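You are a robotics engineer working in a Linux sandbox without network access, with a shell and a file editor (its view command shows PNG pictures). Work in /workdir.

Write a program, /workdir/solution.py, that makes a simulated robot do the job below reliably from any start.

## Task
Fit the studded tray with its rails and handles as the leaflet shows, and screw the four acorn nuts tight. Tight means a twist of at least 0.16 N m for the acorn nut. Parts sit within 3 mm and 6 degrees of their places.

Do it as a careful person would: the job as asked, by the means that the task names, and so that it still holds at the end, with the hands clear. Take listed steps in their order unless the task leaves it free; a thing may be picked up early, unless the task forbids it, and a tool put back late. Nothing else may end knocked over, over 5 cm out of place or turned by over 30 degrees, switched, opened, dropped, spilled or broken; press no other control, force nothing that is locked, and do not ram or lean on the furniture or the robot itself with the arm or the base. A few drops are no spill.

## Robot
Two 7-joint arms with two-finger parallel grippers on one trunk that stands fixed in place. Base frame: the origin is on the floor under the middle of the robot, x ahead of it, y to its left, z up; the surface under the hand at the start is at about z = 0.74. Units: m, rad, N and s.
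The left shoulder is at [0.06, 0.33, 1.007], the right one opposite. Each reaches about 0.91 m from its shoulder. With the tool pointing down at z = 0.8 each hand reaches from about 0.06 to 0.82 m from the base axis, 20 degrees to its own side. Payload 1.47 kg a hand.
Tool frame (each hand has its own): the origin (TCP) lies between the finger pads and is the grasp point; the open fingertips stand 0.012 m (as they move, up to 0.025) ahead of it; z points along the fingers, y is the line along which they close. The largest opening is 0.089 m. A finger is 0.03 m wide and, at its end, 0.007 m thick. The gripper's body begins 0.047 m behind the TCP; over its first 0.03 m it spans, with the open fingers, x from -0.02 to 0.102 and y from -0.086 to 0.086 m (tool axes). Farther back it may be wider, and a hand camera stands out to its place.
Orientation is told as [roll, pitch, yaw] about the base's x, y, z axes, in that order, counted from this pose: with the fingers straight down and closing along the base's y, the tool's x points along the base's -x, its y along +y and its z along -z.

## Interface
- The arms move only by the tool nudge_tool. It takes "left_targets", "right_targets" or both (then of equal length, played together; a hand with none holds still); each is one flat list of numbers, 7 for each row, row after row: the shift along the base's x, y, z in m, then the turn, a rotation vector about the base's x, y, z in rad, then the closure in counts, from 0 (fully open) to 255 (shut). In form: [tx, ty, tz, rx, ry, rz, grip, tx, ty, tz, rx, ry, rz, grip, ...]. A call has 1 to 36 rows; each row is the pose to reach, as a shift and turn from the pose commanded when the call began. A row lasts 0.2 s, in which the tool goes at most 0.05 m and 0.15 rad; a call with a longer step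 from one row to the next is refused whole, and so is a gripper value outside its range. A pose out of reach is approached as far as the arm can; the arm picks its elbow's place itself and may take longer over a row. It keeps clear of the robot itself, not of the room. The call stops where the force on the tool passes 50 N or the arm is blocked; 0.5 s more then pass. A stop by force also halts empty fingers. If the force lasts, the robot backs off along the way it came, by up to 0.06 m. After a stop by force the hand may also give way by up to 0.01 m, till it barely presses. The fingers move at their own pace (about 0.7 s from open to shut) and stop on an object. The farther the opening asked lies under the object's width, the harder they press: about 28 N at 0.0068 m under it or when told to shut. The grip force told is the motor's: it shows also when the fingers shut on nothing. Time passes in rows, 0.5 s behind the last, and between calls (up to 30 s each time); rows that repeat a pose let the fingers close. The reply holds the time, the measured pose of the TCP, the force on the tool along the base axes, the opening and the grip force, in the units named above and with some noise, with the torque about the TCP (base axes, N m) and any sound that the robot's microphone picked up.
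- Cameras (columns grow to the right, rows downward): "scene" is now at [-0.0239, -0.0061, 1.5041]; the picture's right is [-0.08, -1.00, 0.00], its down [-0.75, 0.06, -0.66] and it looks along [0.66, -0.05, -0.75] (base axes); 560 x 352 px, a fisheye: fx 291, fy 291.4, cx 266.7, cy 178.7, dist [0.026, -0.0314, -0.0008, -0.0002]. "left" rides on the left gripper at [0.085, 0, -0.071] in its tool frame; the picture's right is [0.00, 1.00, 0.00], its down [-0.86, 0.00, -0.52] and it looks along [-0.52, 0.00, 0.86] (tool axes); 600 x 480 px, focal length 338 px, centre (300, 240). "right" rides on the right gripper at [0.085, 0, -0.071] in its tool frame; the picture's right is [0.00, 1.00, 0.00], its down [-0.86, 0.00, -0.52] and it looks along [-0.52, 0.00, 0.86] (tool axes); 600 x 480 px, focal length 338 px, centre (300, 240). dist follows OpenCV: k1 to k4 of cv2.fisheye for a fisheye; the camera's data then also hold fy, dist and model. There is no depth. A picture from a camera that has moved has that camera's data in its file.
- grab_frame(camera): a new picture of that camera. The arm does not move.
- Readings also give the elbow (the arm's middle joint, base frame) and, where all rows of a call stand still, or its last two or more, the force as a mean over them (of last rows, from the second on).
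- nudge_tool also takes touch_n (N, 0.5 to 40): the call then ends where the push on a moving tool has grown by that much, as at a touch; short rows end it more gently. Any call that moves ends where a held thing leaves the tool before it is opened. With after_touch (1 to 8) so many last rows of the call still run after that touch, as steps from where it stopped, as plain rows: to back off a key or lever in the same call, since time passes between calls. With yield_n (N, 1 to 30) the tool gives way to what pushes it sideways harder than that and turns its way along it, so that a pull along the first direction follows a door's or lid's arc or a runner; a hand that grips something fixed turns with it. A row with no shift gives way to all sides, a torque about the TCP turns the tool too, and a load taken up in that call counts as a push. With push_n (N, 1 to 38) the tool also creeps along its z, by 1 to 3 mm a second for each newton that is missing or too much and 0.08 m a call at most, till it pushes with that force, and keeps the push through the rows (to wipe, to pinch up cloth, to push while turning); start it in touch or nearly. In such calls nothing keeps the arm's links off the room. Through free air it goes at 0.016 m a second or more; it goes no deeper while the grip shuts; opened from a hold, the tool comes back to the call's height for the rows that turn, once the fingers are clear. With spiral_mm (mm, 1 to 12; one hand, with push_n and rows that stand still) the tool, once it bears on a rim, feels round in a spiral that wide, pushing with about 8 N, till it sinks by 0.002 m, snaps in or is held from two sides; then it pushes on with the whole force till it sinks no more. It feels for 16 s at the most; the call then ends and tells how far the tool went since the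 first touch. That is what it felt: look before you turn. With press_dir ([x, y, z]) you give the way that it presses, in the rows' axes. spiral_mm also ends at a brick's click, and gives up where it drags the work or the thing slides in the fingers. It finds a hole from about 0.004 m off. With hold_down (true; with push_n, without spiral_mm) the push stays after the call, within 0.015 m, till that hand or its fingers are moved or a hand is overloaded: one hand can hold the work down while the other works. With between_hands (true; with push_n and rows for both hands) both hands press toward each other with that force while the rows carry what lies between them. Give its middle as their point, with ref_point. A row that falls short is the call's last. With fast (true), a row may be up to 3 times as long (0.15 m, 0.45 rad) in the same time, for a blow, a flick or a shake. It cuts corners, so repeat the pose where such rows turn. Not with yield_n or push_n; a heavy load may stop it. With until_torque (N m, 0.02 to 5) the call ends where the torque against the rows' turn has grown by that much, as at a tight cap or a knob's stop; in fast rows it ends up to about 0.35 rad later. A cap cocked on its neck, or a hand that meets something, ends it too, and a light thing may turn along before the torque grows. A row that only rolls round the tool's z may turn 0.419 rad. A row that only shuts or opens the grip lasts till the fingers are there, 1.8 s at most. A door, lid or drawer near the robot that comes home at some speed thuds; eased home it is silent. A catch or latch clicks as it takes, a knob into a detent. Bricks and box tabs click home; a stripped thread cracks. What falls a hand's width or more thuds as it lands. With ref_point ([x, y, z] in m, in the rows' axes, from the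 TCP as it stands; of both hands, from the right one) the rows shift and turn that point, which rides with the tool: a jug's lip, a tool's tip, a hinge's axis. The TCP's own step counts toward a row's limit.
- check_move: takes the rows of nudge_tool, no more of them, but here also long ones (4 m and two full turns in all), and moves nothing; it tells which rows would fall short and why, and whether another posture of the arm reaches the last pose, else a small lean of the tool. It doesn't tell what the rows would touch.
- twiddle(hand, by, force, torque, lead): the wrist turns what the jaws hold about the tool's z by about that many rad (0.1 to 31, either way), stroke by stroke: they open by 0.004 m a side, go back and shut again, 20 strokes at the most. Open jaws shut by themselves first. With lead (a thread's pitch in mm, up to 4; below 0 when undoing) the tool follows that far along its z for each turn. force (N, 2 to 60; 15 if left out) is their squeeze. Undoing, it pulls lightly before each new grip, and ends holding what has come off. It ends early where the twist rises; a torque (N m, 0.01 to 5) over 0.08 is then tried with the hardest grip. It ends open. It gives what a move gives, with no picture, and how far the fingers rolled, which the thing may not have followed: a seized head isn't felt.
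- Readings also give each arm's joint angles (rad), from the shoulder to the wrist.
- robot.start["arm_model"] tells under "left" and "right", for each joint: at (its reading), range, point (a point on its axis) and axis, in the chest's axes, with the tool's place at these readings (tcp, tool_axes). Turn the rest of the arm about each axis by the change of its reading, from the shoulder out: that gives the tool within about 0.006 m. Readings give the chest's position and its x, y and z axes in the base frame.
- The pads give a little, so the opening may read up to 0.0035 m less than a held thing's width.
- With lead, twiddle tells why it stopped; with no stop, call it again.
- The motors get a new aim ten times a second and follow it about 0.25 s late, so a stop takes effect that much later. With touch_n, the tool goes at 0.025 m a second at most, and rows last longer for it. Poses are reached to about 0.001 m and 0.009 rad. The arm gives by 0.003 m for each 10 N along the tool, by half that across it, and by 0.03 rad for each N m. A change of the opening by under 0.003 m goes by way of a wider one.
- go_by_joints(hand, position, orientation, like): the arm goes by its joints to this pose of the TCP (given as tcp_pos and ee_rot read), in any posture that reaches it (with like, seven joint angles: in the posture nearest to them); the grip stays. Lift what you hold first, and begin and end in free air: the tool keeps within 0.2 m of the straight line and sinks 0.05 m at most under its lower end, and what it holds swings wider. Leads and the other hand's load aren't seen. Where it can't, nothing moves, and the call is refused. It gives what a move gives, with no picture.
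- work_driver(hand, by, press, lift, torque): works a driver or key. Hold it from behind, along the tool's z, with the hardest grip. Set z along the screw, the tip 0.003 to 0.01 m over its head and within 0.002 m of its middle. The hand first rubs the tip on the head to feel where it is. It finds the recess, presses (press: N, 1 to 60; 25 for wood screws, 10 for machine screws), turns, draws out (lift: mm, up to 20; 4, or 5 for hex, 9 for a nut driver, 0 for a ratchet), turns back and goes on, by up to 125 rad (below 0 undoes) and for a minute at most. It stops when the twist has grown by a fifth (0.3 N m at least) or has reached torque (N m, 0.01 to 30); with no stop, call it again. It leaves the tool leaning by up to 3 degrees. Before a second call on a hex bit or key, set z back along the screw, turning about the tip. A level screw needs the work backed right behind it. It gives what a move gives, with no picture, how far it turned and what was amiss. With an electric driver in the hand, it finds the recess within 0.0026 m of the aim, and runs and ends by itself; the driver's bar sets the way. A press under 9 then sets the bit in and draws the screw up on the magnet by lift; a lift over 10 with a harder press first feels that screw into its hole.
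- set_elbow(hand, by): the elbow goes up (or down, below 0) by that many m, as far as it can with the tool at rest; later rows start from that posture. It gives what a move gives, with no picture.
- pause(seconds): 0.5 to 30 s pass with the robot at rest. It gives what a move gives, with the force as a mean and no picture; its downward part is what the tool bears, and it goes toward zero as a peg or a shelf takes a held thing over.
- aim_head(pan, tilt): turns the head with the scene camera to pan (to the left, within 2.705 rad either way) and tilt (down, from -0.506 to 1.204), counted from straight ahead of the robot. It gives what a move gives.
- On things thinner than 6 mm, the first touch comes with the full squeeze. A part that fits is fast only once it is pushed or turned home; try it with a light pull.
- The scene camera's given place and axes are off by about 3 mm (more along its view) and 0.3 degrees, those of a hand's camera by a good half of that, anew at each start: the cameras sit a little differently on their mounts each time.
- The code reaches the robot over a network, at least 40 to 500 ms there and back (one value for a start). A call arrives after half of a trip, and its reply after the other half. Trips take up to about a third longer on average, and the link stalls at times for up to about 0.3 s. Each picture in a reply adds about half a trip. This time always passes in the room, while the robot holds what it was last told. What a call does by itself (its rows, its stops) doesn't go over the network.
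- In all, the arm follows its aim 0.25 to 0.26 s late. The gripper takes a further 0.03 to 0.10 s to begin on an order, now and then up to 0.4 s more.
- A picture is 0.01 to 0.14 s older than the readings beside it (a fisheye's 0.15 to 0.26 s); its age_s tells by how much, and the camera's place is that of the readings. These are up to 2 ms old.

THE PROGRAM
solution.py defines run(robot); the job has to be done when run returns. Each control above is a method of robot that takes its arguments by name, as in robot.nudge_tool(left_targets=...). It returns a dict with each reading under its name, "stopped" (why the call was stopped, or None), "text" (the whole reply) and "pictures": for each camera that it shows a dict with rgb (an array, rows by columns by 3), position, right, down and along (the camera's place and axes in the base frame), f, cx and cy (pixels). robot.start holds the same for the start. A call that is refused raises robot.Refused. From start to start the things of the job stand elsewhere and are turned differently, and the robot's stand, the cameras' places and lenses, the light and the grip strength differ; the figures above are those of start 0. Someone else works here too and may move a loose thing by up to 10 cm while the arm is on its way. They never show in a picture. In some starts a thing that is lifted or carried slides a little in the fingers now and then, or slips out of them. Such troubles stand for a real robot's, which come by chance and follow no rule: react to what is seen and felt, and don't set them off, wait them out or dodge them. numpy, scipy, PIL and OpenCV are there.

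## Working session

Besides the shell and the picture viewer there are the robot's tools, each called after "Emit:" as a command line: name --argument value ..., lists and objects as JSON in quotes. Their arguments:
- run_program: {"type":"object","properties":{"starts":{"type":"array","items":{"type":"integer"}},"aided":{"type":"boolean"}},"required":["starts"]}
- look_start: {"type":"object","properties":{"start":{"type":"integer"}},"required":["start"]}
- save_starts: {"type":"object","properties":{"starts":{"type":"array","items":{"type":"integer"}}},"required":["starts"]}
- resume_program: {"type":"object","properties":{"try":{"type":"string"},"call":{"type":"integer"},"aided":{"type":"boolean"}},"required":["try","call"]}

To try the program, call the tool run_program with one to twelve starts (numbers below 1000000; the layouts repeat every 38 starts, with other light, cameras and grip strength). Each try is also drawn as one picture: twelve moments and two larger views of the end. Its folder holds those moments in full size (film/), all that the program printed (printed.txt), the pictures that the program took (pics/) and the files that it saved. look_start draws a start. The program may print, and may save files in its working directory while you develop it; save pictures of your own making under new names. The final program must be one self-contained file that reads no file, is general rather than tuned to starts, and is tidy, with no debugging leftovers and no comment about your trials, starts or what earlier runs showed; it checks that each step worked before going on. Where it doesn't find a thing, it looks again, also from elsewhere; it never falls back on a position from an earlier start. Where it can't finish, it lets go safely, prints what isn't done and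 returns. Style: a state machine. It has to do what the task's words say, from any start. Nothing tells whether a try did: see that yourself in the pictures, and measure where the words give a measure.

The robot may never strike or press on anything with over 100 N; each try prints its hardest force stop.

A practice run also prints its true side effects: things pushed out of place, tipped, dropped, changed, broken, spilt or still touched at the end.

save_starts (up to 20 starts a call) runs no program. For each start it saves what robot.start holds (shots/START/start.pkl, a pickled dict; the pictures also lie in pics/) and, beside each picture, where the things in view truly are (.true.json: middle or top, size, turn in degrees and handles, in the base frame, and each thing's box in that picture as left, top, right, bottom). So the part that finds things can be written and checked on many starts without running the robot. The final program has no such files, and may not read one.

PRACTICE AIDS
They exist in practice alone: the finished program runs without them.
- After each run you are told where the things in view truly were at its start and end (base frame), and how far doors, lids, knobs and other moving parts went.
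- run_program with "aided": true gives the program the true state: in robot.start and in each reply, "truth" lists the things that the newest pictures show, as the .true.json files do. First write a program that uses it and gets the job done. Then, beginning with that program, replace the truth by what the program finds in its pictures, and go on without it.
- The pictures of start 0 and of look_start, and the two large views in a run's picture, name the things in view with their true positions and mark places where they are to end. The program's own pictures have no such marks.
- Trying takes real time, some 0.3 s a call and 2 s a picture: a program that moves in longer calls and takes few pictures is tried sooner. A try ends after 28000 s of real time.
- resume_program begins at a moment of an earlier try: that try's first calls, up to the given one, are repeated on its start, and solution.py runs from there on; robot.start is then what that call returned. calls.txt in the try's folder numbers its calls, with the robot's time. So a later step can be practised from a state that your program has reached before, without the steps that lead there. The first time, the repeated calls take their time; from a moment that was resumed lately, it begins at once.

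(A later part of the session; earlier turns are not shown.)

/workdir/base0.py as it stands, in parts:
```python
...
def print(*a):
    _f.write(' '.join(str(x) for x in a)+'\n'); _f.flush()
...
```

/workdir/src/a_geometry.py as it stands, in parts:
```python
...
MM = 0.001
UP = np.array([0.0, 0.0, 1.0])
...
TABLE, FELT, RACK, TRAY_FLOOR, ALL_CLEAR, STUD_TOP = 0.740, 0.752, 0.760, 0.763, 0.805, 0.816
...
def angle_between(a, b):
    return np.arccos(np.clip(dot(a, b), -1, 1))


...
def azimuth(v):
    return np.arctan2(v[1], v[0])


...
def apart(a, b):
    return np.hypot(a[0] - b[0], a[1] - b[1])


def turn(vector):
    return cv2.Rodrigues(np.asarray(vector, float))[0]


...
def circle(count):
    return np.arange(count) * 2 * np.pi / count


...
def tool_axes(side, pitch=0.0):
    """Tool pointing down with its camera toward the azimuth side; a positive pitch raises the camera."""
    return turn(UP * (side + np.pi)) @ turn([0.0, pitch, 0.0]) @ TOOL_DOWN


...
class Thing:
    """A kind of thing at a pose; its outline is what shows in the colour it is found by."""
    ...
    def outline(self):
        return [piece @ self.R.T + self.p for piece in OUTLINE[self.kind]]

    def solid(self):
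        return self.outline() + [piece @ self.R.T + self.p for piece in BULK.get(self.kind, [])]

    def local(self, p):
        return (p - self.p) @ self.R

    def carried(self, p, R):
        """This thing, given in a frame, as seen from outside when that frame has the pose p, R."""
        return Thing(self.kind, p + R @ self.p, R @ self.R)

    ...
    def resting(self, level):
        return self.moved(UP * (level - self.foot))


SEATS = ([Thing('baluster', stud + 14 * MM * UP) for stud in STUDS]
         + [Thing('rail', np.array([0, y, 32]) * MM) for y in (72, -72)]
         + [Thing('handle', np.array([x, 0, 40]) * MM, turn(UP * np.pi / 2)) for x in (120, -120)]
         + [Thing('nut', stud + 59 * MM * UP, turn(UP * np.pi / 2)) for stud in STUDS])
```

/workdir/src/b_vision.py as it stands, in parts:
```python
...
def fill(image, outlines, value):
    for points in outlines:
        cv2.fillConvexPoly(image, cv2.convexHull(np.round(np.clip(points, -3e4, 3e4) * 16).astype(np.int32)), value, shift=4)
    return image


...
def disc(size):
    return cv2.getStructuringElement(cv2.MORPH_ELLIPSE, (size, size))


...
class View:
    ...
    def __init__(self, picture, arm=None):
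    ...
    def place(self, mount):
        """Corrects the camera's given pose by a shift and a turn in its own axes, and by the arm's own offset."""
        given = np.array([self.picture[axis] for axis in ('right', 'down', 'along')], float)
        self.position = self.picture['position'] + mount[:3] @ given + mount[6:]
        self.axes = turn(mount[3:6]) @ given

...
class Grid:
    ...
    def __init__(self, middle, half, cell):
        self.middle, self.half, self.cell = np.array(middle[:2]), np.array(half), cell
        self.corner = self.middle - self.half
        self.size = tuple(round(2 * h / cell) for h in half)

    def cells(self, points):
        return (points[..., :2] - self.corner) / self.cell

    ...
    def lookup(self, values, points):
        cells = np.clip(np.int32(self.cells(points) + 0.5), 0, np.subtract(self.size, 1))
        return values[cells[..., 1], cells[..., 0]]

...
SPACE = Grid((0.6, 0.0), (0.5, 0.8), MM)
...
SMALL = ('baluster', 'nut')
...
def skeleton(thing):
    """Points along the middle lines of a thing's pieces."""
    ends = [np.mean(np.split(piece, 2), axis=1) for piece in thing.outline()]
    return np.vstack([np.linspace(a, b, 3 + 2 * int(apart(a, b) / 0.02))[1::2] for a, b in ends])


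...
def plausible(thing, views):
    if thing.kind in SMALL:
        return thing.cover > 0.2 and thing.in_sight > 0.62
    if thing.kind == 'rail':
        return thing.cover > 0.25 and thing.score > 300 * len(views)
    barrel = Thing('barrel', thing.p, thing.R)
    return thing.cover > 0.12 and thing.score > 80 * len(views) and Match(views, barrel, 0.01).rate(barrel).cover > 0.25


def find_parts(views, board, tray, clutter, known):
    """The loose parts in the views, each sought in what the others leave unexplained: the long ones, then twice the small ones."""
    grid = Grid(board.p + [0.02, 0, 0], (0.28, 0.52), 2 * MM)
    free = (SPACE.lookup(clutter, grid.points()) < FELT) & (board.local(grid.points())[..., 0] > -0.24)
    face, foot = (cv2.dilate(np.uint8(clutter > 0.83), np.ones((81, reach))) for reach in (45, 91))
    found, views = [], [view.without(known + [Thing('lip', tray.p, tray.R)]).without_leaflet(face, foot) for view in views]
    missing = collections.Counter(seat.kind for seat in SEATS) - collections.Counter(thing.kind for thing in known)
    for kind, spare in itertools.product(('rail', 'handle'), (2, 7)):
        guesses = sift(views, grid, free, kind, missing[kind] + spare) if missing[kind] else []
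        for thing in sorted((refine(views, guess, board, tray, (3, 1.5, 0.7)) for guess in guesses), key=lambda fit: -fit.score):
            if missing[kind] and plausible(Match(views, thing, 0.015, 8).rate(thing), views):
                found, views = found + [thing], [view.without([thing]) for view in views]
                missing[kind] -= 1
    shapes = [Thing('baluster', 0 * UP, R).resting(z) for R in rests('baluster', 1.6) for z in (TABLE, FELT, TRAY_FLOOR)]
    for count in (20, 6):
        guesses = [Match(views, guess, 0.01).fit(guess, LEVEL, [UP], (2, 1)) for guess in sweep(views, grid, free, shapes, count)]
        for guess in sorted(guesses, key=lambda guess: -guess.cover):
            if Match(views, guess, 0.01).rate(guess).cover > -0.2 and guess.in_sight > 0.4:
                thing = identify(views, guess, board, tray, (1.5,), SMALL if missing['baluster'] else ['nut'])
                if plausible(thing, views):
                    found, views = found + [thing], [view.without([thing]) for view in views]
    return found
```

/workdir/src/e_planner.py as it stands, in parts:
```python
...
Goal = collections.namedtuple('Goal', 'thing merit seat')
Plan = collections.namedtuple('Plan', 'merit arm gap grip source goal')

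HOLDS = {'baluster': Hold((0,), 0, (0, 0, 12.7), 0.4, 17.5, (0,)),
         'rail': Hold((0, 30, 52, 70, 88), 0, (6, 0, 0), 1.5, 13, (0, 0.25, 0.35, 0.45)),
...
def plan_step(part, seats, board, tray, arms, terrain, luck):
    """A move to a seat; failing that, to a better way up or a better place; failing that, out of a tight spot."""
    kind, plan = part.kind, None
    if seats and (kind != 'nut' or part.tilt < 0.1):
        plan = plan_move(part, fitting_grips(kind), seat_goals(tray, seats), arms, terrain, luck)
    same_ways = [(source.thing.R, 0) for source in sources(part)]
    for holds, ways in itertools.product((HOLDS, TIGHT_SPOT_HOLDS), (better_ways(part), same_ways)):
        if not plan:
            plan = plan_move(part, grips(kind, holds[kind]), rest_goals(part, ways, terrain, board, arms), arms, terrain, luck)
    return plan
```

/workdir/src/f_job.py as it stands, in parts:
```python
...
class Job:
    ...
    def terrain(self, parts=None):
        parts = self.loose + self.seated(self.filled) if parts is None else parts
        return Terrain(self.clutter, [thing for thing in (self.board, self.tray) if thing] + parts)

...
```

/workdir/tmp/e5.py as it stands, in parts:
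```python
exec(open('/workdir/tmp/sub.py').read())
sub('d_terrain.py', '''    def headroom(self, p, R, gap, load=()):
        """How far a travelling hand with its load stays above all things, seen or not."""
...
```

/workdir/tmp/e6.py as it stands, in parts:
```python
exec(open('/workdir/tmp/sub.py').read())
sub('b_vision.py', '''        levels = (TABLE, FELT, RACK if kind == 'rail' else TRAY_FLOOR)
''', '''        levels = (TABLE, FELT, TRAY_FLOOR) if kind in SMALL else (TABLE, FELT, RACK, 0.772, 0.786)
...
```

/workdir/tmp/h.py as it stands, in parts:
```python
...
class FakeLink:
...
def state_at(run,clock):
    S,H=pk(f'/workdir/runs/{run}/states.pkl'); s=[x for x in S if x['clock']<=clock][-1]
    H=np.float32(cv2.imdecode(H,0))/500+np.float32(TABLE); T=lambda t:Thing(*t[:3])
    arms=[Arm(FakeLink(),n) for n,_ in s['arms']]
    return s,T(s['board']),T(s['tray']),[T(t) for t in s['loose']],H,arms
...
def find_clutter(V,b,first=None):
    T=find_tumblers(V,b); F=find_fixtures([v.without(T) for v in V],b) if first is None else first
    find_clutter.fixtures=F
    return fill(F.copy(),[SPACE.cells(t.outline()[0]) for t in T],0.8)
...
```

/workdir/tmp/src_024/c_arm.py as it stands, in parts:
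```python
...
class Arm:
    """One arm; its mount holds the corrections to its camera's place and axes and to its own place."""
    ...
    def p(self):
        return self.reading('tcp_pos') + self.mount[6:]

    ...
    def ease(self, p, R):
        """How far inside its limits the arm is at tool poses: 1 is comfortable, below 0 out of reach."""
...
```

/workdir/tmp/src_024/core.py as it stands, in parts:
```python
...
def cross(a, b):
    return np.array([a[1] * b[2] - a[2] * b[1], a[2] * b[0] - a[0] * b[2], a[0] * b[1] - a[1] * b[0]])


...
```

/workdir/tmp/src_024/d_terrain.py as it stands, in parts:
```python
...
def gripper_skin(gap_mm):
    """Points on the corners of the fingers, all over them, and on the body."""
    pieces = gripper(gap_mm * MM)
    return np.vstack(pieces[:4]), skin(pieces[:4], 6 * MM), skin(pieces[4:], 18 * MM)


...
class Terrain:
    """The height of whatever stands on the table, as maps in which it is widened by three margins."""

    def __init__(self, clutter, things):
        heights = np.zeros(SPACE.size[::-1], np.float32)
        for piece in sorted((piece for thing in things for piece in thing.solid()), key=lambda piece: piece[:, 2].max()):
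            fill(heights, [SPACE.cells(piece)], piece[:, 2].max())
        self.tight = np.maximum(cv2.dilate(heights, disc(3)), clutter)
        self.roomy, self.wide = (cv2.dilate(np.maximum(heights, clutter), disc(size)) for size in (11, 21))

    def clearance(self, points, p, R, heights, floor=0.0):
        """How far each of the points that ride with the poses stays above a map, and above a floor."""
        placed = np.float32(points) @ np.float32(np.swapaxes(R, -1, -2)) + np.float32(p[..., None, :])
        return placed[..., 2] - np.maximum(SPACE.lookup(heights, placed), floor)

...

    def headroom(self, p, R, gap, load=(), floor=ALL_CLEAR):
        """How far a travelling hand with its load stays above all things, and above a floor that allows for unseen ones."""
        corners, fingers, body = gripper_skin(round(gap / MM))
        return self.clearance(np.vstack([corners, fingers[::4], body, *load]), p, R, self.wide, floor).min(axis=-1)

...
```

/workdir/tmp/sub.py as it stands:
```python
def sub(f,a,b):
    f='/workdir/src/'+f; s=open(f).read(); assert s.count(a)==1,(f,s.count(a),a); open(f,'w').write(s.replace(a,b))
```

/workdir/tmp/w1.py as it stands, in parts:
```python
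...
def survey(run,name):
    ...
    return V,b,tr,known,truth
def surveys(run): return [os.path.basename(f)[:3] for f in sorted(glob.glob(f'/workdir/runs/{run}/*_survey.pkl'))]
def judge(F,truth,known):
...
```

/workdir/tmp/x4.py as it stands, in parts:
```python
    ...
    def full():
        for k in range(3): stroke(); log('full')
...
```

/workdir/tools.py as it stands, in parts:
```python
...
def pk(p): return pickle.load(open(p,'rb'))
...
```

View /workdir/tmp/v.png

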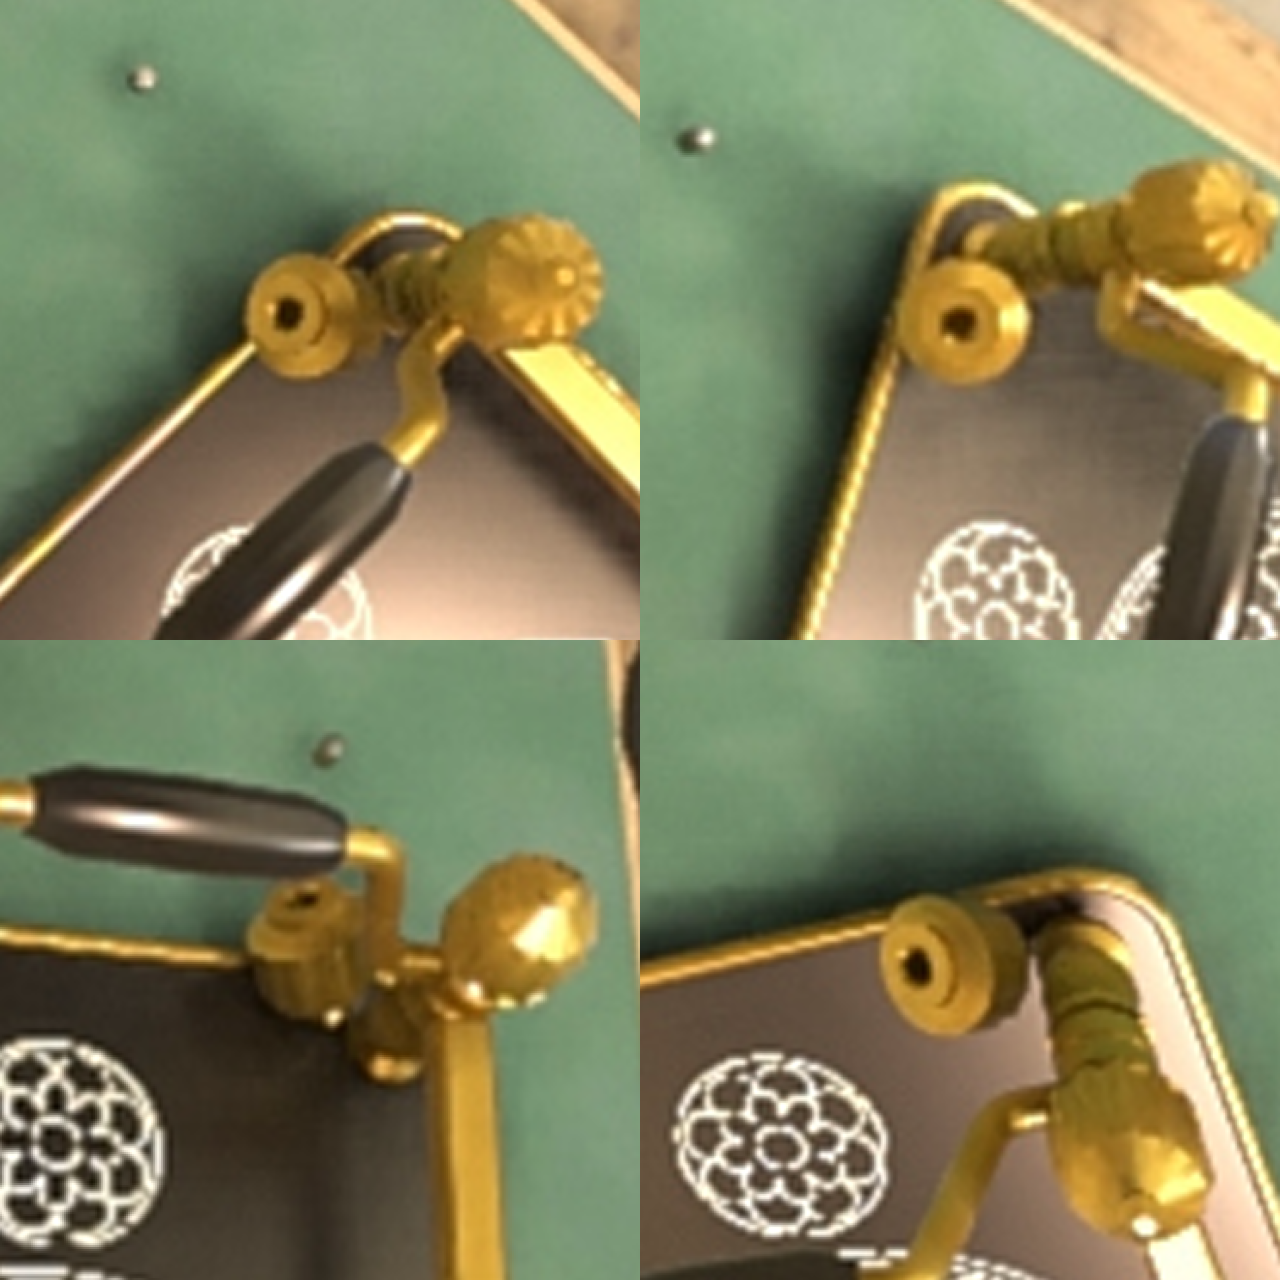

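```bash
cd /workdir; for r in 147 116 151 145; do echo $r; grep -E 'twists|snug|!!!! tight' runs/027_start$r/log.txt | sed -e 's/  */ /g' | cut -c1-140; done; grep -n -B8 -A28 '!!!! tighten' runs/027_start147/log.txt | cut -c1-230
```

```text
147
 snug after 31 0.1700
 twists [0.21 0.17 0.07 0.22 0.27 0.12 0.15 0.17 0.18 0.16] G 21.6 
 twists [0.26 0.2 0.17 0.23 0.28 0.24 0.07 0.15 0.28 0.22] G 21.1 
 snug after 31 0.2100
 twists [0.17 0.16 0.19 0.19 0.08 0.14 0.25 0.22 0.15 0.2 ] G 21.4 
 twists [0.2 0.14 0.08 0.24 0.16 0.18 0.24 0.17 0.19 0.13] G 21.0 
 snug after 32 0.1300
 twists [ 0.24 0.19 0.09 -0.01 0.2 0.1 0.08 0.09 0.2 0.08] G 21.3 
 twists [0.08 0.14 0.14 0.05 0.08 0.11 0.08 0. 0.1 0.08] G 21.2 
 twists [-0.05 0.15 0.11 0.08 0.11 0.17 0.12 0.11 0.06 0.21] G 21.1 
 twists [ 0.05 0.18 0.11 0.06 -0.01 0.21 0.13 0.07 0.02 0.22] G 20.5 
 snug after 31 0.2200
 twists [0.13 0.21 0.13 0.12 0.06 0.19 0.08 0.04 0.19 0.15] G 20.7 
 twists [0.07 0.17 0.15 0.11 0.06 0.16 0.14 0.09 0.05 0.18] G 20.2 
!!!! tighten the stroke went wrong: stopped in row 5 (right hand): the held thing left the tool; the commanded pose is now the measured one
 snug after 1 0.1400
 twists [0.17 0.1 0.14 0.16 0.13 0.06 0.15 0.2 0.14 0.08] G 20.5 
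 twists [0.25 0.17 0.23 0.28 0.19 0.2 0.22 0.22 0.27 0.15] G 19.8 
116
 snug after 31 0.2500
 twists [ 0.11 0.08 0.25 0.15 0.1 0.15 0.21 0.09 -0.04 0.08] G 20.5 
 twists [0.14 0.17 0.24 0.24 0.15 0.13 0.29 0.22 0.19 0.08] G 20.5 
 snug after 31 0.1400
 twists [0.16 0.13 0.09 0.08 0.22 0.19 0.15 0.22 0.32 0.25] G 20.8 
 twists [0.11 0.24 0.23 0.15 0.16 0.22 0.21 0.14 0.27 0.31] G 19.5 
 snug after 31 0.1300
 twists [0.12 0.17 0.27 0.12 0.12 0.2 0.24 0.17 0.14 0.25] G 21.4 
 twists [0.25 0.14 0.24 0.17 0.21 0.08 0.23 0.26 0.17 0.16] G 21.1 
 snug after 31 0.1300
 twists [0.14 0.22 0.25 0.16 0.13 0.23 0.25 0.2 0.1 0.22] G 20.8 
 twists [0.17 0.12 0.21 0.22 0.16 0.08 0.25 0.21 0.2 0.11] G 20.6 
151
 snug after 31 0.2500
 twists [0.1 0.3 0.25 0.18 0.1 0.09 0.26 0.17 0.17 0.25] G 27.8 
 twists [0.2 0.14 0.25 0.28 0.16 0.1 0.2 0.29 0.17 0.12] G 27.6 
 snug after 31 0.2800
 twists [0.19 0.24 0.05 0.09 0.25 0.25 0.26 0.08 0.21 0.26] G 28.0 
 twists [0.29 0.28 0.39 0.26 0.28 0.29 0.46 0.32 0.26 0.28] G 27.9 
 snug after 32 0.2100
 twists [0.13 0.2 0.2 0.19 0.05 0.11 0.21 0.18 0.09 0.13] G 28.1 
 twists [0.22 0.09 0.26 0.27 0.06 0.19 0.26 0.23 0.07 0.14] G 28.0 
 snug after 6 0.1300
 twists [ 0.04 0.01 0.02 0.05 -0.01 0.03 0.01 0.03 0.02 0.03] G 27.9 
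 snug after 1 0.1100
 twists [ 0.03 -0.01 0.01 0.03 0.06 0. 0.02 -0.01 0.01 0.04] G 27.8 
 snug after 11 0.2600
 twists [0.19 0.26 0.16 0.16 0.27 0.25 0.2 0.11 0.05 0.22] G 27.8 
 twists [0.11 0.18 0.27 0.19 0.07 0.26 0.25 0.19 0.09 0.24] G 27.8 
145
 snug after 31 0.2800
 twists [0.12 0.07 0.25 0.2 0.12 0.16 0.19 0.18 0.06 0.14] G 28.1 
 twists [0.13 0.02 0.14 0.16 0.15 0.08 0.2 0.18 0.08 0.03] G 27.8 
 twists [0.12 0.1 0.16 0.22 0.15 0.04 0.17 0.24 0.16 0. ] G 27.6 
 snug after 31 0.1100
 twists [0.09 0.22 0.16 0.04 0.11 0.23 0.17 0.14 0.09 0.21] G 27.4 
 twists [0.17 0.16 0.12 0.17 0.22 0.14 0.04 0.18 0.23 0.12] G 28.2 
 twists [0.27 0.26 0.18 0.23 0.27 0.23 0.12 0.16 0.36 0.21] G 26.9 
 snug after 31 0.0900
 twists [0.1 0.21 0.15 0.01 0.23 0.2 0.15 0.05 0.17 0.18] G 27.9 
 twists [0.15 0.28 0.25 0.22 0.18 0.31 0.28 0.22 0.21 0.36] G 26.7 
 snug after 31 0.2200
 twists [0.14 0.06 0.25 0.17 0.05 0.06 0.23 0.18 0.09 0.11] G 28.0 
 twists [0.24 0.15 0.24 0.24 0.16 0.18 0.28 0.27 0.15 0.21] G 27.7 
388-  press 36 sank 3.5 over 8.5 [-1.  -0.1] [-6.6 -5.8  4.8]
389-  press 36 sank 0.0 over 8.5 [-0.9  0. ] [-4.9 -4.8  3.2]
390-== screw 1986.8000 right
391-  snug after 31 0.2200
392-== tighten 2143.3000 right
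393-  twists [0.13 0.21 0.13 0.12 0.06 0.19 0.08 0.04 0.19 0.15] G 20.7 
394-  twists [0.07 0.17 0.15 0.11 0.06 0.16 0.14 0.09 0.05 0.18] G 20.2 
395-   #1124 nudge 2217.6000 r [0.5133, 0.0308, 0.8446] F [-2.1, -0.9, -0.4] T [-0.06, 0.11, 0.12] w 0.0251 stopped in row 5 (right hand): the held thing left the tool; the comma  
396:!!!! tighten the stroke went wrong: stopped in row 5 (right hand): the held thing left the tool; the commanded pose is now the measured one
397-== recover 2217.6000 right
398-== choose 2220.1000 right
399-== confirm 2220.1000 right
400-  tray 0 2 69 24 shift 6.46 
401-  tray 3 5 200 62 shift 6.69 
402-  confirm nut 11 0.75  empty []
403-  kept 058_confirm call 1136
404-== choose 2233.3000 right
405-== return_to_nut 2233.3000 right
406-== screw 2246.2000 right
407-  snug after 1 0.1400
408-== tighten 2251.7000 right
409-  twists [0.17 0.1  0.14 0.16 0.13 0.06 0.15 0.2  0.14 0.08] G 20.5 
410-  twists [0.25 0.17 0.23 0.28 0.19 0.2  0.22 0.22 0.27 0.15] G 19.8 
411-== choose 2325.0000 right
412-== confirm 2325.0000 right
413-  tray 0 2 76 25 shift 0.51 
414-  confirm nut 11 0.86  empty []
415-  kept 059_confirm call 1200
416-== choose 2330.4000 right
417-== finish 2330.4000 right
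```

```bash
cd /workdir; export OMP_NUM_THREADS=1; cat tmp/x5.py; cat > tmp/d1.py <<'EOF'
# where dropped small parts ended up, in the tray frame
exec(open('/workdir/tmp/h.py').read())
import os
for run in sorted(glob.glob('/workdir/runs/02[0-9]_*')):
    if not os.path.exists(run+'/states.pkl'): continue
    S,H=pk(run+'/states.pkl'); seen=[]; out=[]
    for s in S:
        if not s['tray'] or s['stale']: continue
        tr=Thing(*s['tray'][:3])
        for t in s['loose']:
            t=Thing(*t[:3]); l=tr.local(t.p)*1000
            if t.kind in SMALL and abs(l[0])<160 and abs(l[1])<112 and len(s['filled'])>0 and all(apart(t.p,q)>0.015 for q in seen):
                seen.append(t.p); out.append('%s%d(%.0f,%.0f)f%d'%(t.kind[0],np.degrees(t.tilt),l[0],l[1],len(s['filled'])))
    L=open(run+'/log.txt').read().split('\n'); drops=collections.Counter(); kind=None
    for l in L:
        if l.startswith('  seen'): kind=l.split()[1]
        if l.startswith('!!!! carry') and('left the' in l or 'dropped' in l): drops[kind]+=1
    if drops: print(os.path.basename(run),dict(drops),' '.join(out)[:200])
EOF
python tmp/d1.py
```

```text
DROPS = collections.Counter(); QUOTA = {'baluster': 0, 'rail': 5, 'handle': 4, 'nut': 4}; JOB = [None]; ARMED = [False]
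PATIENCE = 22
_carry, _follow, _choose, _recover = Job.carry, Arm.follow, Job.choose, Job.recover
LAST = [None]; MISSES = [0]
def carry(self):
    JOB[0] = self; kind = self.held.kind; n = sum(SEATS[k].kind == kind for k in self.filled)
    limit = QUOTA[kind] if n or kind == 'nut' else QUOTA[kind] // 2
    ARMED[0] = DROPS[kind] < limit and self.plan.goal.thing is not self.plan.source and (self.plan.goal.seat is not None or np.random.rand() < 0.5)
    try: return _carry(self)
    finally: ARMED[0] = False
def follow(self, poses):
    if not ARMED[0] or apart(poses[-1][0], self.p) < 0.03: return _follow(self, poses)
    ARMED[0] = False; job = JOB[0]; DROPS[job.held.kind] += 1; MISSES[0] = 0
    high = [k for k, (p, _) in enumerate(poses) if p[2] > job.plan.grip.held.frame_at(job.plan.source)[0][2] + 0.04] or [len(poses) - 1]
    k = np.random.choice(high[:14]); part = job.held.carried(*poses[k])
    if k > 12: _follow(self, poses[:k - 6]); poses, k = poses[k - 6:], 6
    lead = self.route(poses[0], step=0.048, swing=0.145); rows = lead + (poses + poses[-1:] * 3)[1:k + 3]; n = len(lead) + k - 1
    gap = self.gap; self.play(rows, [gap] * n + [self.width + 0.012] * (len(rows) - n))
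    self.play([(self.p, self.R)] * 5); self.grip(gap)
    note('DROP', job.held.kind, 'row', k, 'of', len(poses), 'at', part.p, 'board', job.board.p, 'width', self.width)
    if self.holding: raise Trouble('DROP did not drop')
    raise Trouble('dropped')
def choose(self):
    if self.due == 'nut' and DROPS['nut'] >= QUOTA['nut'] and not self.stale and any(p.kind == 'nut' for p in self.loose): note('TEST OVER', len(self.loose)); return self.finish
    try: return _choose(self)
    except Trouble:
        MISSES[0] += 1
        if MISSES[0] > 3: note('GIVEN UP'); return self.finish
        raise
Job.carry, Arm.follow, Job.choose = carry, follow, choose
020_start8 {'handle': 1, 'nut': 1} n90(-121,79)f6 b0(-123,-83)f9 n90(-127,-75)f10 b90(105,-58)f10 b0(114,-74)f10 b90(-121,84)f10
021_start50 {'nut': 2} b90(122,-74)f8 b90(-120,-83)f8
021_start52 {'baluster': 2, 'rail': 1} b0(-20,-99)f1 n90(127,-76)f5 n90(-127,-76)f5
021_start53 {'baluster': 1} b90(122,-76)f3
021_start58 {'rail': 1} n90(-125,-78)f5 b90(-102,80)f5 b90(122,-75)f5
022_start53 {'nut': 2} n134(118,-82)f6 n90(58,-83)f6 b90(82,-87)f6 b90(125,74)f8 n52(37,-98)f8
023_start11 {'handle': 1} n90(-159,-2)f11
023_start16 {'baluster': 1, 'nut': 1} b0(-40,2)f1
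023_start24 {'handle': 1} 
023_start3 {'nut': 1} n0(-50,-22)f12
023_start44 {'rail': 1} b90(-119,-86)f5
023_start50 {'baluster': 2} 
023_start7 {'baluster': 2, 'nut': 1} 
024_start27 {'rail': 5, 'handle': 4, 'nut': 4} b90(110,-111)f5 b90(61,-110)f5 b90(1,-109)f5 b90(-53,-109)f5 b90(-109,-108)f5 b90(31,-110)f5 b90(-27,-108)f5 b90(-81,-108)f5
024_start28 {'rail': 2} b90(110,-106)f5 b90(76,-106)f5 b90(-12,-107)f5 b90(-41,-106)f5 b90(-112,-107)f5
024_start29 {'rail': 5, 'handle': 2} b90(108,24)f6 b90(-3,22)f6 b90(-92,24)f6 b90(-121,24)f6 b90(75,19)f6 b90(48,19)f6 b90(-68,19)f6 b90(-33,18)f6
024_start33 {'rail': 4, 'handle': 2} b90(106,-24)f5 b90(61,-22)f5 b90(32,-21)f5 n90(-57,-78)f7
024_start34 {'rail': 5, 'handle': 4, 'nut': 4} b90(108,-106)f6 n0(90,-44)f9 n0(-41,-23)f8 n0(-59,38)f8
024_start35 {'rail': 5, 'handle': 4, 'nut': 4} b90(109,-111)f6 b90(69,-111)f6 b90(29,-111)f6 b90(-10,-111)f6 b90(-109,-111)f6 b90(-39,-111)f6 b90(-69,-111)f6 b0(102,-43)f7 b90(-139,-93)f8 b90(-143,33)f8 b90(-126,45)f8 n0(57,24)f9 n0(-23,-1)f8
024_start37 {'baluster': 1, 'rail': 5, 'handle': 3} b0(115,-50)f2 b90(45,69)f6 b90(77,58)f6 b90(112,48)f6 b90(-70,97)f6 b90(10,78)f6 b90(148,37)f6 b90(-121,59)f8 b0(-111,-86)f8
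024_start44 {'rail': 2} b90(-58,-72)f4 n52(-111,-99)f4
024_start52 {'rail': 5, 'handle': 3} 
024_start58 {'baluster': 1, 'rail': 2} b90(81,46)f4 b90(84,78)f4 b90(77,-5)f4 b90(85,111)f4 b90(82,63)f4 b90(80,30)f4
027_start118 {'baluster': 1, 'nut': 1} 
027_start142 {'baluster': 3, 'rail': 1, 'nut': 1} b0(-20,11)f2 n134(-131,53)f11
027_start145 {'baluster': 1, 'nut': 2} b0(157,-79)f2 n134(-151,-48)f10
027_start147 {'baluster': 1} 
```

```bash
cd /workdir; grep -c 'has slid' runs/02*/log.txt | grep -v ':0'; cat > tmp/d2.py <<'EOF'
import glob,re,os,numpy as np
for run in sorted(glob.glob('/workdir/runs/02[01237]_*')):
    if not os.path.exists(run+'/log.txt'): continue
    out=[]; kind=None
    for l in open(run+'/log.txt'):
        if l.startswith('  seen'): kind=l.split()[1]
        if l.startswith('  held'):
            A=re.findall(r'\[([^\]]*)\]',l); f=np.array(A[0].replace(',',' ').split(),float); c=float(l.split()[1])
            t=np.array(A[1].replace(',',' ').split(),float) if 'true (' in l else None
            if (t is not None and abs(t).max()>2.6) or (t is None and abs(f).max()>2.2): out.append('%s c%.2f fit%s %s'%(kind[0],c,np.round(f,1),'' if t is None else np.round(t,1)))
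        if l.startswith('!!!! carry'): out.append('DROP-'+kind[0]+(re.findall(r'row (\d+)',l)+[''])[0])
    if out: print(os.path.basename(run),' | '.join(out)[:330])
EOF
python tmp/d2.py
```

```text
runs/022_start53/log.txt:1
runs/024_start29/log.txt:1
020_start1 b c0.69 fit[0.7 1.5 0.7] [0.6 0.6 2.6]
020_start8 DROP-h1 | h c0.31 fit[-3.7 -3.  -3.4] [-5.6  0.1 -0.4] | DROP-n1 | DROP-n
021_start50 DROP-n2 | DROP-n2
021_start52 DROP-b1 | DROP-b21 | DROP-r1
021_start53 DROP-b11
021_start57 b c0.71 fit[0.9 1.  0.8] [ 0.2 -0.   2.9]
021_start58 DROP-r9
022_start53 DROP-h | DROP-n7 | DROP-n7
023_start11 DROP-h1
023_start16 DROP-b15 | DROP-n8
023_start24 DROP-h1
023_start3 r c0.65 fit[16.  -0.5 14.7] [-1.2  0.6  2.6] | DROP-n18
023_start44 b c0.58 fit[1.5 3.5 1.3] [2.8 0.3 0.3] | DROP-r3
023_start50 DROP-b1 | DROP-b1
023_start7 DROP-b | DROP-b12 | DROP-n1
023_start74 h c0.54 fit[3.4 0.2 2.1] [ 2.9 -0.1 -0.3]
027_start116 r c0.29 fit[-9.8  1.5 -8.9] 
027_start118 DROP-b1 | b c0.56 fit[2.5 2.5 2.4]  | r c0.79 fit[ 2.4 -0.5  2.2]  | DROP-n11
027_start119 r c0.82 fit[3.3 0.5 3. ]  | r c0.71 fit[-3.1  0.  -2.9] 
027_start131 r c0.87 fit[ 3.1 -0.   2.9]  | r c0.83 fit[3.7 0.5 3.4]  | h c0.44 fit[1.3 2.5 0.8] 
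027_start137 r c0.80 fit[-19.3   1.8 -17.1] 
027_start142 DROP-b1 | DROP-b16 | DROP-b10 | DROP-r7 | r c0.69 fit[2.4 0.8 2.2]  | DROP-n13
027_start145 DROP-b | r c0.89 fit[ 2.6 -0.   2.4]  | DROP-n11 | DROP-n11
027_start147 DROP-b10 | r c0.86 fit[2.2 0.8 2. ] 
027_start151 r c0.80 fit[-12.5  -1.2 -11.5] 
```

```bash
cd /workdir; export OMP_NUM_THREADS=1; cat > tmp/w2.py <<'EOF'
exec(open('/workdir/tmp/w1.py').read().split("if __name__")[0])
_p=plausible
def plausible(t,views):
    if t.kind not in SMALL: return _p(t,views)
    if t.cover>0.15 and (t.in_sight<0.8 or t.cover<0.5): print('  ',RUN,t.kind,'t%.0f'%np.degrees(t.tilt),t.p,'tray',np.round(TR.local(t.p)[:2]*1000),'c%.2f s%.2f score %.0f'%(t.cover,t.in_sight,t.score),flush=True)
    return t.cover>0.2 and t.in_sight>0.3
for run in sys.argv[1:]:
    run,_,only=run.partition(':')
    V,b,*_=survey(run,surveys(run)[0]); find_clutter(V,b); FX=find_clutter.fixtures
    for name in surveys(run):
        if only and name not in only.split(','): continue
        V,b,TR,known,truth=survey(run,name); RUN=run+':'+name
        F=find_parts(V,b,TR,find_clutter(V,b,FX),known); print(RUN,len(F),'of',12-len(known),flush=True)
EOF
ls runs/027_*/*survey.pkl | sed -e 's/runs.//' -e 's/_survey.pkl//' | tr '\n' ' '; echo; printf '027_start142:057,066,067,068,069,070,071,072,073,074\n023_start16:041,054,055,056,057,058,059\n021_start50:039,063,064,065,074\n024_start35:063,068,077,089\n024_start34:067,072,075\n024_start27:058,065,076\n' | xargs -P2 -n1 python tmp/w2.py | cut -c1-200
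```

```text
027_start116/001 027_start116/017 027_start118/001 027_start118/004 027_start118/050 027_start119/001 027_start131/001 027_start137/001 027_start141/001 027_start142/001 027_start142/004 027_start142/011 027_start142/013 027_start142/016 027_start142/027 027_start142/038 027_start142/057 027_start142/066 027_start142/067 027_start142/068 027_start142/069 027_start142/070 027_start142/071 027_start142/072 027_start142/073 027_start142/074 027_start142/075 027_start142/076 027_start142/077 027_start142/078 027_start142/079 027_start145/001 027_start145/008 027_start145/010 027_start145/051 027_start145/053 027_start145/056 027_start147/001 027_start147/008 027_start147/020 027_start151/001 
   027_start142:057 nut t134 [ 0.4265 -0.149   0.7637] tray [-132.   57.] c0.49 s0.41 score 645
   027_start142:057 nut t0 [ 0.4925 -0.35    0.755 ] tray [-333.   -9.] c0.48 s1.00 score 2054
027_start142:057 3 of 3
023_start16:041 3 of 4
   027_start142:066 nut t0 [ 0.429  -0.1495  0.778 ] tray [-134.   51.] c0.68 s0.58 score 1206
   023_start16:054 nut t0 [0.7825 0.192  0.755 ] tray [ 273. -287.] c0.37 s0.28 score 179
   023_start16:054 nut t52 [0.7825 0.191  0.7553] tray [ 272. -287.] c0.39 s0.30 score 179
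027_start142:066 1 of 1
023_start16:054 0 of 1
   027_start142:067 nut t52 [ 0.431  -0.1505  0.7783] tray [-135.   49.] c0.81 s0.51 score 1598
023_start16:055 0 of 1
027_start142:067 1 of 1
   027_start142:068 nut t52 [ 0.431  -0.1505  0.7783] tray [-135.   49.] c0.70 s0.55 score 1401
023_start16:056 0 of 1
027_start142:068 1 of 1
   027_start142:069 nut t0 [ 0.429  -0.1495  0.778 ] tray [-133.   51.] c0.62 s0.62 score 1175
   023_start16:057 nut t0 [0.7785 0.1875 0.755 ] tray [ 269. -283.] c0.39 s0.20 score 143
027_start142:069 1 of 1
023_start16:057 0 of 1
   023_start16:058 nut t0 [0.7775 0.1915 0.755 ] tray [ 273. -282.] c0.21 s0.32 score 133
   027_start142:070 nut t0 [ 0.4295 -0.15    0.778 ] tray [-135.   51.] c0.65 s0.52 score 1045
027_start142:070 1 of 1
023_start16:058 1 of 1
   023_start16:059 nut t52 [0.78   0.189  0.7553] tray [ 270. -284.] c0.47 s0.24 score 217
   023_start16:059 nut t52 [0.781  0.1905 0.7553] tray [ 272. -285.] c0.43 s0.28 score 212
   027_start142:071 nut t134 [ 0.424  -0.1475  0.7637] tray [-132.   56.] c0.48 s0.45 score 704
   023_start16:059 nut t52 [0.781  0.1905 0.7553] tray [ 272. -285.] c0.43 s0.28 score 212
023_start16:059 0 of 1
027_start142:071 1 of 1
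   027_start142:072 nut t0 [ 0.4295 -0.1495  0.778 ] tray [-134.   51.] c0.66 s0.57 score 1200
027_start142:072 1 of 1
   021_start50:039 nut t134 [ 0.763  -0.2245  0.7517] tray [  19. -332.] c0.42 s0.87 score 1225
021_start50:039 4 of 4
   027_start142:073 nut t52 [ 0.431  -0.1505  0.7783] tray [-134.   49.] c0.80 s0.50 score 1584
   021_start50:063 nut t134 [ 0.7625 -0.2235  0.7517] tray [  29. -332.] c0.42 s0.89 score 1621
027_start142:073 1 of 1
021_start50:063 1 of 1
   021_start50:064 nut t52 [0.7725 0.173  0.7553] tray [ 371. -131.] c0.16 s0.62 score 106
   027_start142:074 nut t134 [ 0.4275 -0.147   0.7747] tray [-131.   53.] c0.71 s0.55 score 1352
   021_start50:064 nut t52 [0.7725 0.173  0.7553] tray [ 371. -131.] c0.16 s0.62 score 106
021_start50:064 1 of 1
027_start142:074 1 of 1
   021_start50:065 nut t134 [ 0.764  -0.2275  0.7517] tray [  26. -335.] c0.38 s0.79 score 536
021_start50:065 1 of 1
021_start50:074 1 of 1
024_start35:063 5 of 5
   024_start34:067 nut t0 [0.479  0.1865 0.778 ] tray [ 91. -44.] c0.42 s1.00 score 1498
024_start34:067 4 of 3
024_start34:072 4 of 4
024_start34:075 4 of 4
024_start35:068 5 of 5
024_start35:077 4 of 4
024_start27:058 5 of 5
024_start35:089 4 of 4
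024_start27:065 4 of 4
024_start27:076 4 of 4
```

```bash
cd /workdir; export OMP_NUM_THREADS=1; cp -r src tmp/src_027; python - <<'EOF'
exec(open('/workdir/tmp/sub.py').read())
sub('b_vision.py','''return thing.cover > 0.2 and thing.in_sight > 0.62''','''return thing.cover > 0.2 and (thing.in_sight > 0.62 or thing.score > 40 * len(views))''')
sub('b_vision.py','''guess.in_sight > 0.4:''','''guess.in_sight > 0.3:''')
sub('d_terrain.py','''    def __init__(self, clutter, things):
        heights = np.zeros(SPACE.size[::-1], np.float32)
''','''    def __init__(self, clutter, things):
        self.clutter, self.things, heights = clutter, things, np.zeros(SPACE.size[::-1], np.float32)
''')
sub('d_terrain.py','''    def headroom(self''','''    def underpass(self):
        """Maps of the ground and the roof, if the room under the fitted rails and handles counts as free."""
        bridges = [thing for thing in self.things if thing.kind not in SMALL and thing.foot > TRAY_FLOOR + 0.02]
        roof = np.ones(SPACE.size[::-1], np.float32)
        for piece in sorted((piece for thing in bridges for piece in thing.solid()), key=lambda piece: -piece[:, 2].min()):
            fill(roof, [SPACE.cells(piece)], piece[:, 2].min())
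        return Terrain(self.clutter, [thing for thing in self.things if thing not in bridges]).tight, cv2.erode(roof, disc(3))

    def headroom(self''')
sub('e_planner.py','''Plan = collections.namedtuple('Plan', 'merit arm gap grip source goal')
''','''Plan = collections.namedtuple('Plan', 'merit arm gap grip source goal')
Push = collections.namedtuple('Push', 'merit arm R start end')
''')
open('/workdir/src/e_planner.py','a').write('''

def pushes(part):
    """Ways to set the lower finger of an open, leaning hand just behind a part: the way on, the tool's axes and its place."""
    body = np.vstack(part.outline())
    for way, slant, side in itertools.product(map(heading, circle(24)), (0.35, 0.6, 0.8), (1, -1)):
        across = np.cross(way, UP)
        R = turn(slant * across) @ tool_axes(azimuth(side * across))
        tip = min((R @ [0, s * Arm.OPEN / 2, 12 * MM] for s in (1, -1)), key=lambda tip: tip[2])
        rear = body[body @ way < np.min(body @ way) + 2 * MM].mean(axis=0)
        for aside, above in itertools.product((0, 9, -9), (0, 3)):
            yield way, R, rear - tip + (aside * across + above * UP - 9 * way) * MM


def plan_push(part, board, arms, terrain, luck):
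    """The push that best brings a part into the open and toward the middle of the board, or None."""
    (ground, roof), whole = terrain.underpass(), Terrain(terrain.clutter, terrain.things + [part])
    room = np.minimum(cv2.distanceTransform(np.uint8(terrain.tight < part.foot + 4 * MM), cv2.DIST_L2, 5) * MM, 0.035)
    hand, spine, steps, found = np.vstack(gripper_skin(round(Arm.OPEN / MM))[1:]), skeleton(part), np.arange(0, 0.1, 3 * MM), []
    level = np.maximum(SPACE.lookup(ground, spine), part.foot + 4 * MM)
    for way, R, start in pushes(part):
        places, moved = start + np.outer(steps, way), spine + np.outer(np.maximum(steps - 9 * MM, 0), way)[:, None]
        arm = max(arms, key=lambda arm: min(arm.ease(start + 0.04 * UP, R), arm.ease(start, R)))
        crowding = whole.crowding(start[None], R[None], Arm.OPEN)[0] if arm.ease(start + 0.04 * UP, R) > 0.1 else np.inf
        if crowding < np.inf:
            below, over, under = (terrain.clearance(hand, places, R, heights) for heights in (ground, terrain.tight, roof))
            free = np.all((below > MM) & ((over > MM) | (under < 0)), axis=1) & (arm.ease(places, R) > 0.1)
            free &= np.all(SPACE.lookup(ground, moved) <= level, axis=1)
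            merit = np.percentile(SPACE.lookup(room, moved), 70, axis=1) - 0.1 * np.linalg.norm(moved.mean(axis=1) - board.p, axis=1)
            merit = np.where(np.logical_and.accumulate(free) & (steps > 15 * MM), merit - 0.03 * steps, -np.inf)
            found.append(Push(merit.max() - 0.002 * crowding + 0.01 * luck * np.random.rand(), arm, R, start, places[merit.argmax()]))
    return max((push for push in found if push.merit > -np.inf), key=lambda push: push.merit, default=None)
''')
EOF
cat > tmp/p1.py <<'EOF'
exec(open('/workdir/tmp/w1.py').read().split("if __name__")[0])
L=FakeLink(); arms=[Arm(L,'left'),Arm(L,'right')]
def attempt(part,others,b,tr,H,seats):
    out=[]
    for k in range(3):
        ter=Terrain(H,[b,tr]+others); t0=time.time(); pl=plan_step(part,seats,b,tr,arms,ter,0.01)
        if pl: return ' '.join(out+['GRIP'])
        t0=time.time(); pu=plan_push(part,b,arms,ter,0.01)
        if not pu: return ' '.join(out+['STUCK'])
        d=pu.end-pu.start; n=np.linalg.norm(d); part=part.moved(d*(n-0.009)/n)
        out.append('%s:tilt%.0f %s %.0fs'%(pu.arm.name[0],np.degrees(angle_between(pu.R[:,2],-UP)),np.round((d*(n-0.009)/n@tr.R)[:2]*1000),time.time()-t0))
    return ' '.join(out+['...'])
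if __name__=='__main__':
    s,b,tr,loose,H,_=state_at('027_start142',3000); known=[SEATS[k].carried(tr.p,tr.R) for k in s['filled']]
    print(tr.p,tr.R[:,0],s['filled'])
    rng=np.random.default_rng(int(sys.argv[1]))
    cases=[(-131,53,134)] if sys.argv[1]=='0' else []
    for k in range(8):
        tilt=rng.choice([0,52,90,134]); s1=rng.choice([1,-1])
        cases.append((rng.uniform(-98,98),s1*rng.uniform(62,76),tilt) if rng.random()<0.6 else (s1*rng.uniform(110,124),rng.uniform(-50,50),tilt))
    for x,y,tilt in cases:
        part=Thing('nut',tr.p+tr.R@[x*MM,y*MM,0],turn(UP*rng.uniform(0,6.3))@turn([0,np.radians(tilt),0])).resting(TRAY_FLOOR)
        print('%4.0f %4.0f t%3d'%(x,y,tilt),np.round(part.p[:2]-tr.p[:2],2),attempt(part,known,b,tr,H,[9]),flush=True)
EOF
python tmp/p1.py 0 > tmp/o0.txt & python tmp/p1.py 1 > tmp/o1.txt; wait; cat tmp/o0.txt tmp/o1.txt
```

```text
[ 0.4839 -0.0175  0.763 ] [0.0285 0.9996 0.    ] {0, 1, 2, 3, 4, 5, 6, 7, 8, 10, 11}
-131   53 t134 [-0.06 -0.13] GRIP
 -90  -62 t134 [ 0.06 -0.09] r:tilt46 [ -4. -18.] 6s GRIP
-118   23 t  0 [-0.03 -0.12] GRIP
-121  -50 t 90 [ 0.05 -0.12] GRIP
  45  -64 t 52 [0.07 0.04] GRIP
 -39  -68 t  0 [ 0.07 -0.04] GRIP
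  33   71 t 52 [-0.07  0.04] GRIP
  97  -76 t 52 [0.08 0.1 ] GRIP
-120  -11 t 52 [ 0.01 -0.12] r:tilt46 [ 32. -17.] 7s GRIP
[ 0.4839 -0.0175  0.763 ] [0.0285 0.9996 0.    ] {0, 1, 2, 3, 4, 5, 6, 7, 8, 10, 11}
-112   45 t 52 [-0.05 -0.11] GRIP
  64   68 t  0 [-0.07  0.07] GRIP
  50  -70 t 90 [0.07 0.05] GRIP
 114   -5 t134 [0.01 0.11] l:tilt34 [-29.   7.] 8s GRIP
 -58   66 t134 [-0.07 -0.06] GRIP
  -3  -76 t  0 [ 0.08 -0.01] GRIP
-118  -22 t 90 [ 0.02 -0.12] GRIP
 117  -38 t 90 [0.04 0.12] GRIP
```

```bash
cd /workdir; export OMP_NUM_THREADS=1; python - <<'EOF'
exec(open('/workdir/tmp/sub.py').read())
sub('d_terrain.py','''        self.clutter, self.things, heights = clutter, things, np.zeros(SPACE.size[::-1], np.float32)
''','''        self.clutter, self.things, heights = clutter, things, np.zeros(SPACE.size[::-1], np.float32)
        self.bridges = [thing for thing in things if thing.kind not in SMALL and thing.foot > TRAY_FLOOR + 0.02]
''')
sub('d_terrain.py','''    def underpass(self):
        """Maps of the ground and the roof, if the room under the fitted rails and handles counts as free."""
        bridges = [thing for thing in self.things if thing.kind not in SMALL and thing.foot > TRAY_FLOOR + 0.02]
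        roof = np.ones(SPACE.size[::-1], np.float32)
        for piece in sorted((piece for thing in bridges for piece in thing.solid()), key=lambda piece: -piece[:, 2].min()):
            fill(roof, [SPACE.cells(piece)], piece[:, 2].min())
        return Terrain(self.clutter, [thing for thing in self.things if thing not in bridges]).tight, cv2.erode(roof, disc(3))

''','''    def roof(self, widening):
        """A map of the undersides of the fitted rails and handles, infinite under the open sky."""
        roof = np.full(SPACE.size[::-1], np.inf, np.float32)
        for piece in sorted((piece for thing in self.bridges for piece in thing.solid()), key=lambda piece: -piece[:, 2].min()):
            fill(roof, [SPACE.cells(piece)], piece[:, 2].min())
        return cv2.erode(roof, disc(widening))

    def covers(self, part):
        """Whether a part would catch under a fitted one if it were lifted."""
        spine = skeleton(part)
        roof = SPACE.lookup(self.roof(15), spine)
        return np.any((spine[:, 2] < roof) & (roof < 1))

''')
sub('e_planner.py','''    (ground, roof), whole = terrain.underpass(), Terrain(terrain.clutter, terrain.things + [part])
''','''    ground = Terrain(terrain.clutter, [thing for thing in terrain.things if thing not in terrain.bridges]).tight
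    roof, whole = terrain.roof(3), Terrain(terrain.clutter, terrain.things + [part])
''')
sub('e_planner.py','''    kind, plan = part.kind, None
    if seats and''','''    kind, plan = part.kind, None
    if terrain.covers(part):
        return None
    if seats and''')
EOF
python tmp/p1.py 0 > tmp/o0.txt & python tmp/p1.py 1 > tmp/o1.txt; wait; cat tmp/o0.txt tmp/o1.txt
```

```text
[ 0.4839 -0.0175  0.763 ] [0.0285 0.9996 0.    ] {0, 1, 2, 3, 4, 5, 6, 7, 8, 10, 11}
-131   53 t134 [-0.06 -0.13] r:tilt34 [ 29. -16.] 8s l:tilt46 [-5.  8.] 7s r:tilt46 [15. -3.] 6s ...
 -90  -62 t134 [ 0.06 -0.09] l:tilt46 [ -4. -18.] 7s r:tilt46 [13. 24.] 6s r:tilt20 [-9. -0.] 6s ...
-118   23 t  0 [-0.03 -0.12] r:tilt46 [30.  1.] 8s GRIP
-121  -50 t 90 [ 0.05 -0.12] r:tilt46 [32.  9.] 8s r:tilt46 [-8. -5.] 7s r:tilt46 [-8. -5.] 7s ...
  45  -64 t 52 [0.07 0.04] l:tilt46 [-9. 15.] 9s r:tilt46 [15.  0.] 8s GRIP
 -39  -68 t  0 [ 0.07 -0.04] r:tilt46 [ 7. 13.] 7s GRIP
  33   71 t 52 [-0.07  0.04] r:tilt46 [ -6. -23.] 9s GRIP
  97  -76 t 52 [0.08 0.1 ] l:tilt46 [-13.  20.] 7s l:tilt34 [ 9. -2.] 6s l:tilt34 [ 9. -2.] 6s ...
-120  -11 t 52 [ 0.01 -0.12] r:tilt46 [ 32. -17.] 7s GRIP
[ 0.4839 -0.0175  0.763 ] [0.0285 0.9996 0.    ] {0, 1, 2, 3, 4, 5, 6, 7, 8, 10, 11}
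-112   45 t 52 [-0.05 -0.11] r:tilt46 [21.  1.] 7s GRIP
  64   68 t  0 [-0.07  0.07] r:tilt46 [ -3. -15.] 8s GRIP
  50  -70 t 90 [0.07 0.05] l:tilt46 [-11.  18.] 8s l:tilt46 [12.  0.] 8s l:tilt46 [ 9. -2.] 5s ...
 114   -5 t134 [0.01 0.11] l:tilt34 [-29.   7.] 5s GRIP
 -58   66 t134 [-0.07 -0.06] l:tilt46 [  4. -14.] 7s r:tilt46 [-9.  2.] 5s r:tilt46 [-9.  2.] 7s ...
  -3  -76 t  0 [ 0.08 -0.01] r:tilt46 [10. 18.] 10s GRIP
-118  -22 t 90 [ 0.02 -0.12] r:tilt46 [30.  1.] 7s GRIP
 117  -38 t 90 [0.04 0.12] l:tilt46 [-27.  -1.] 8s GRIP
```

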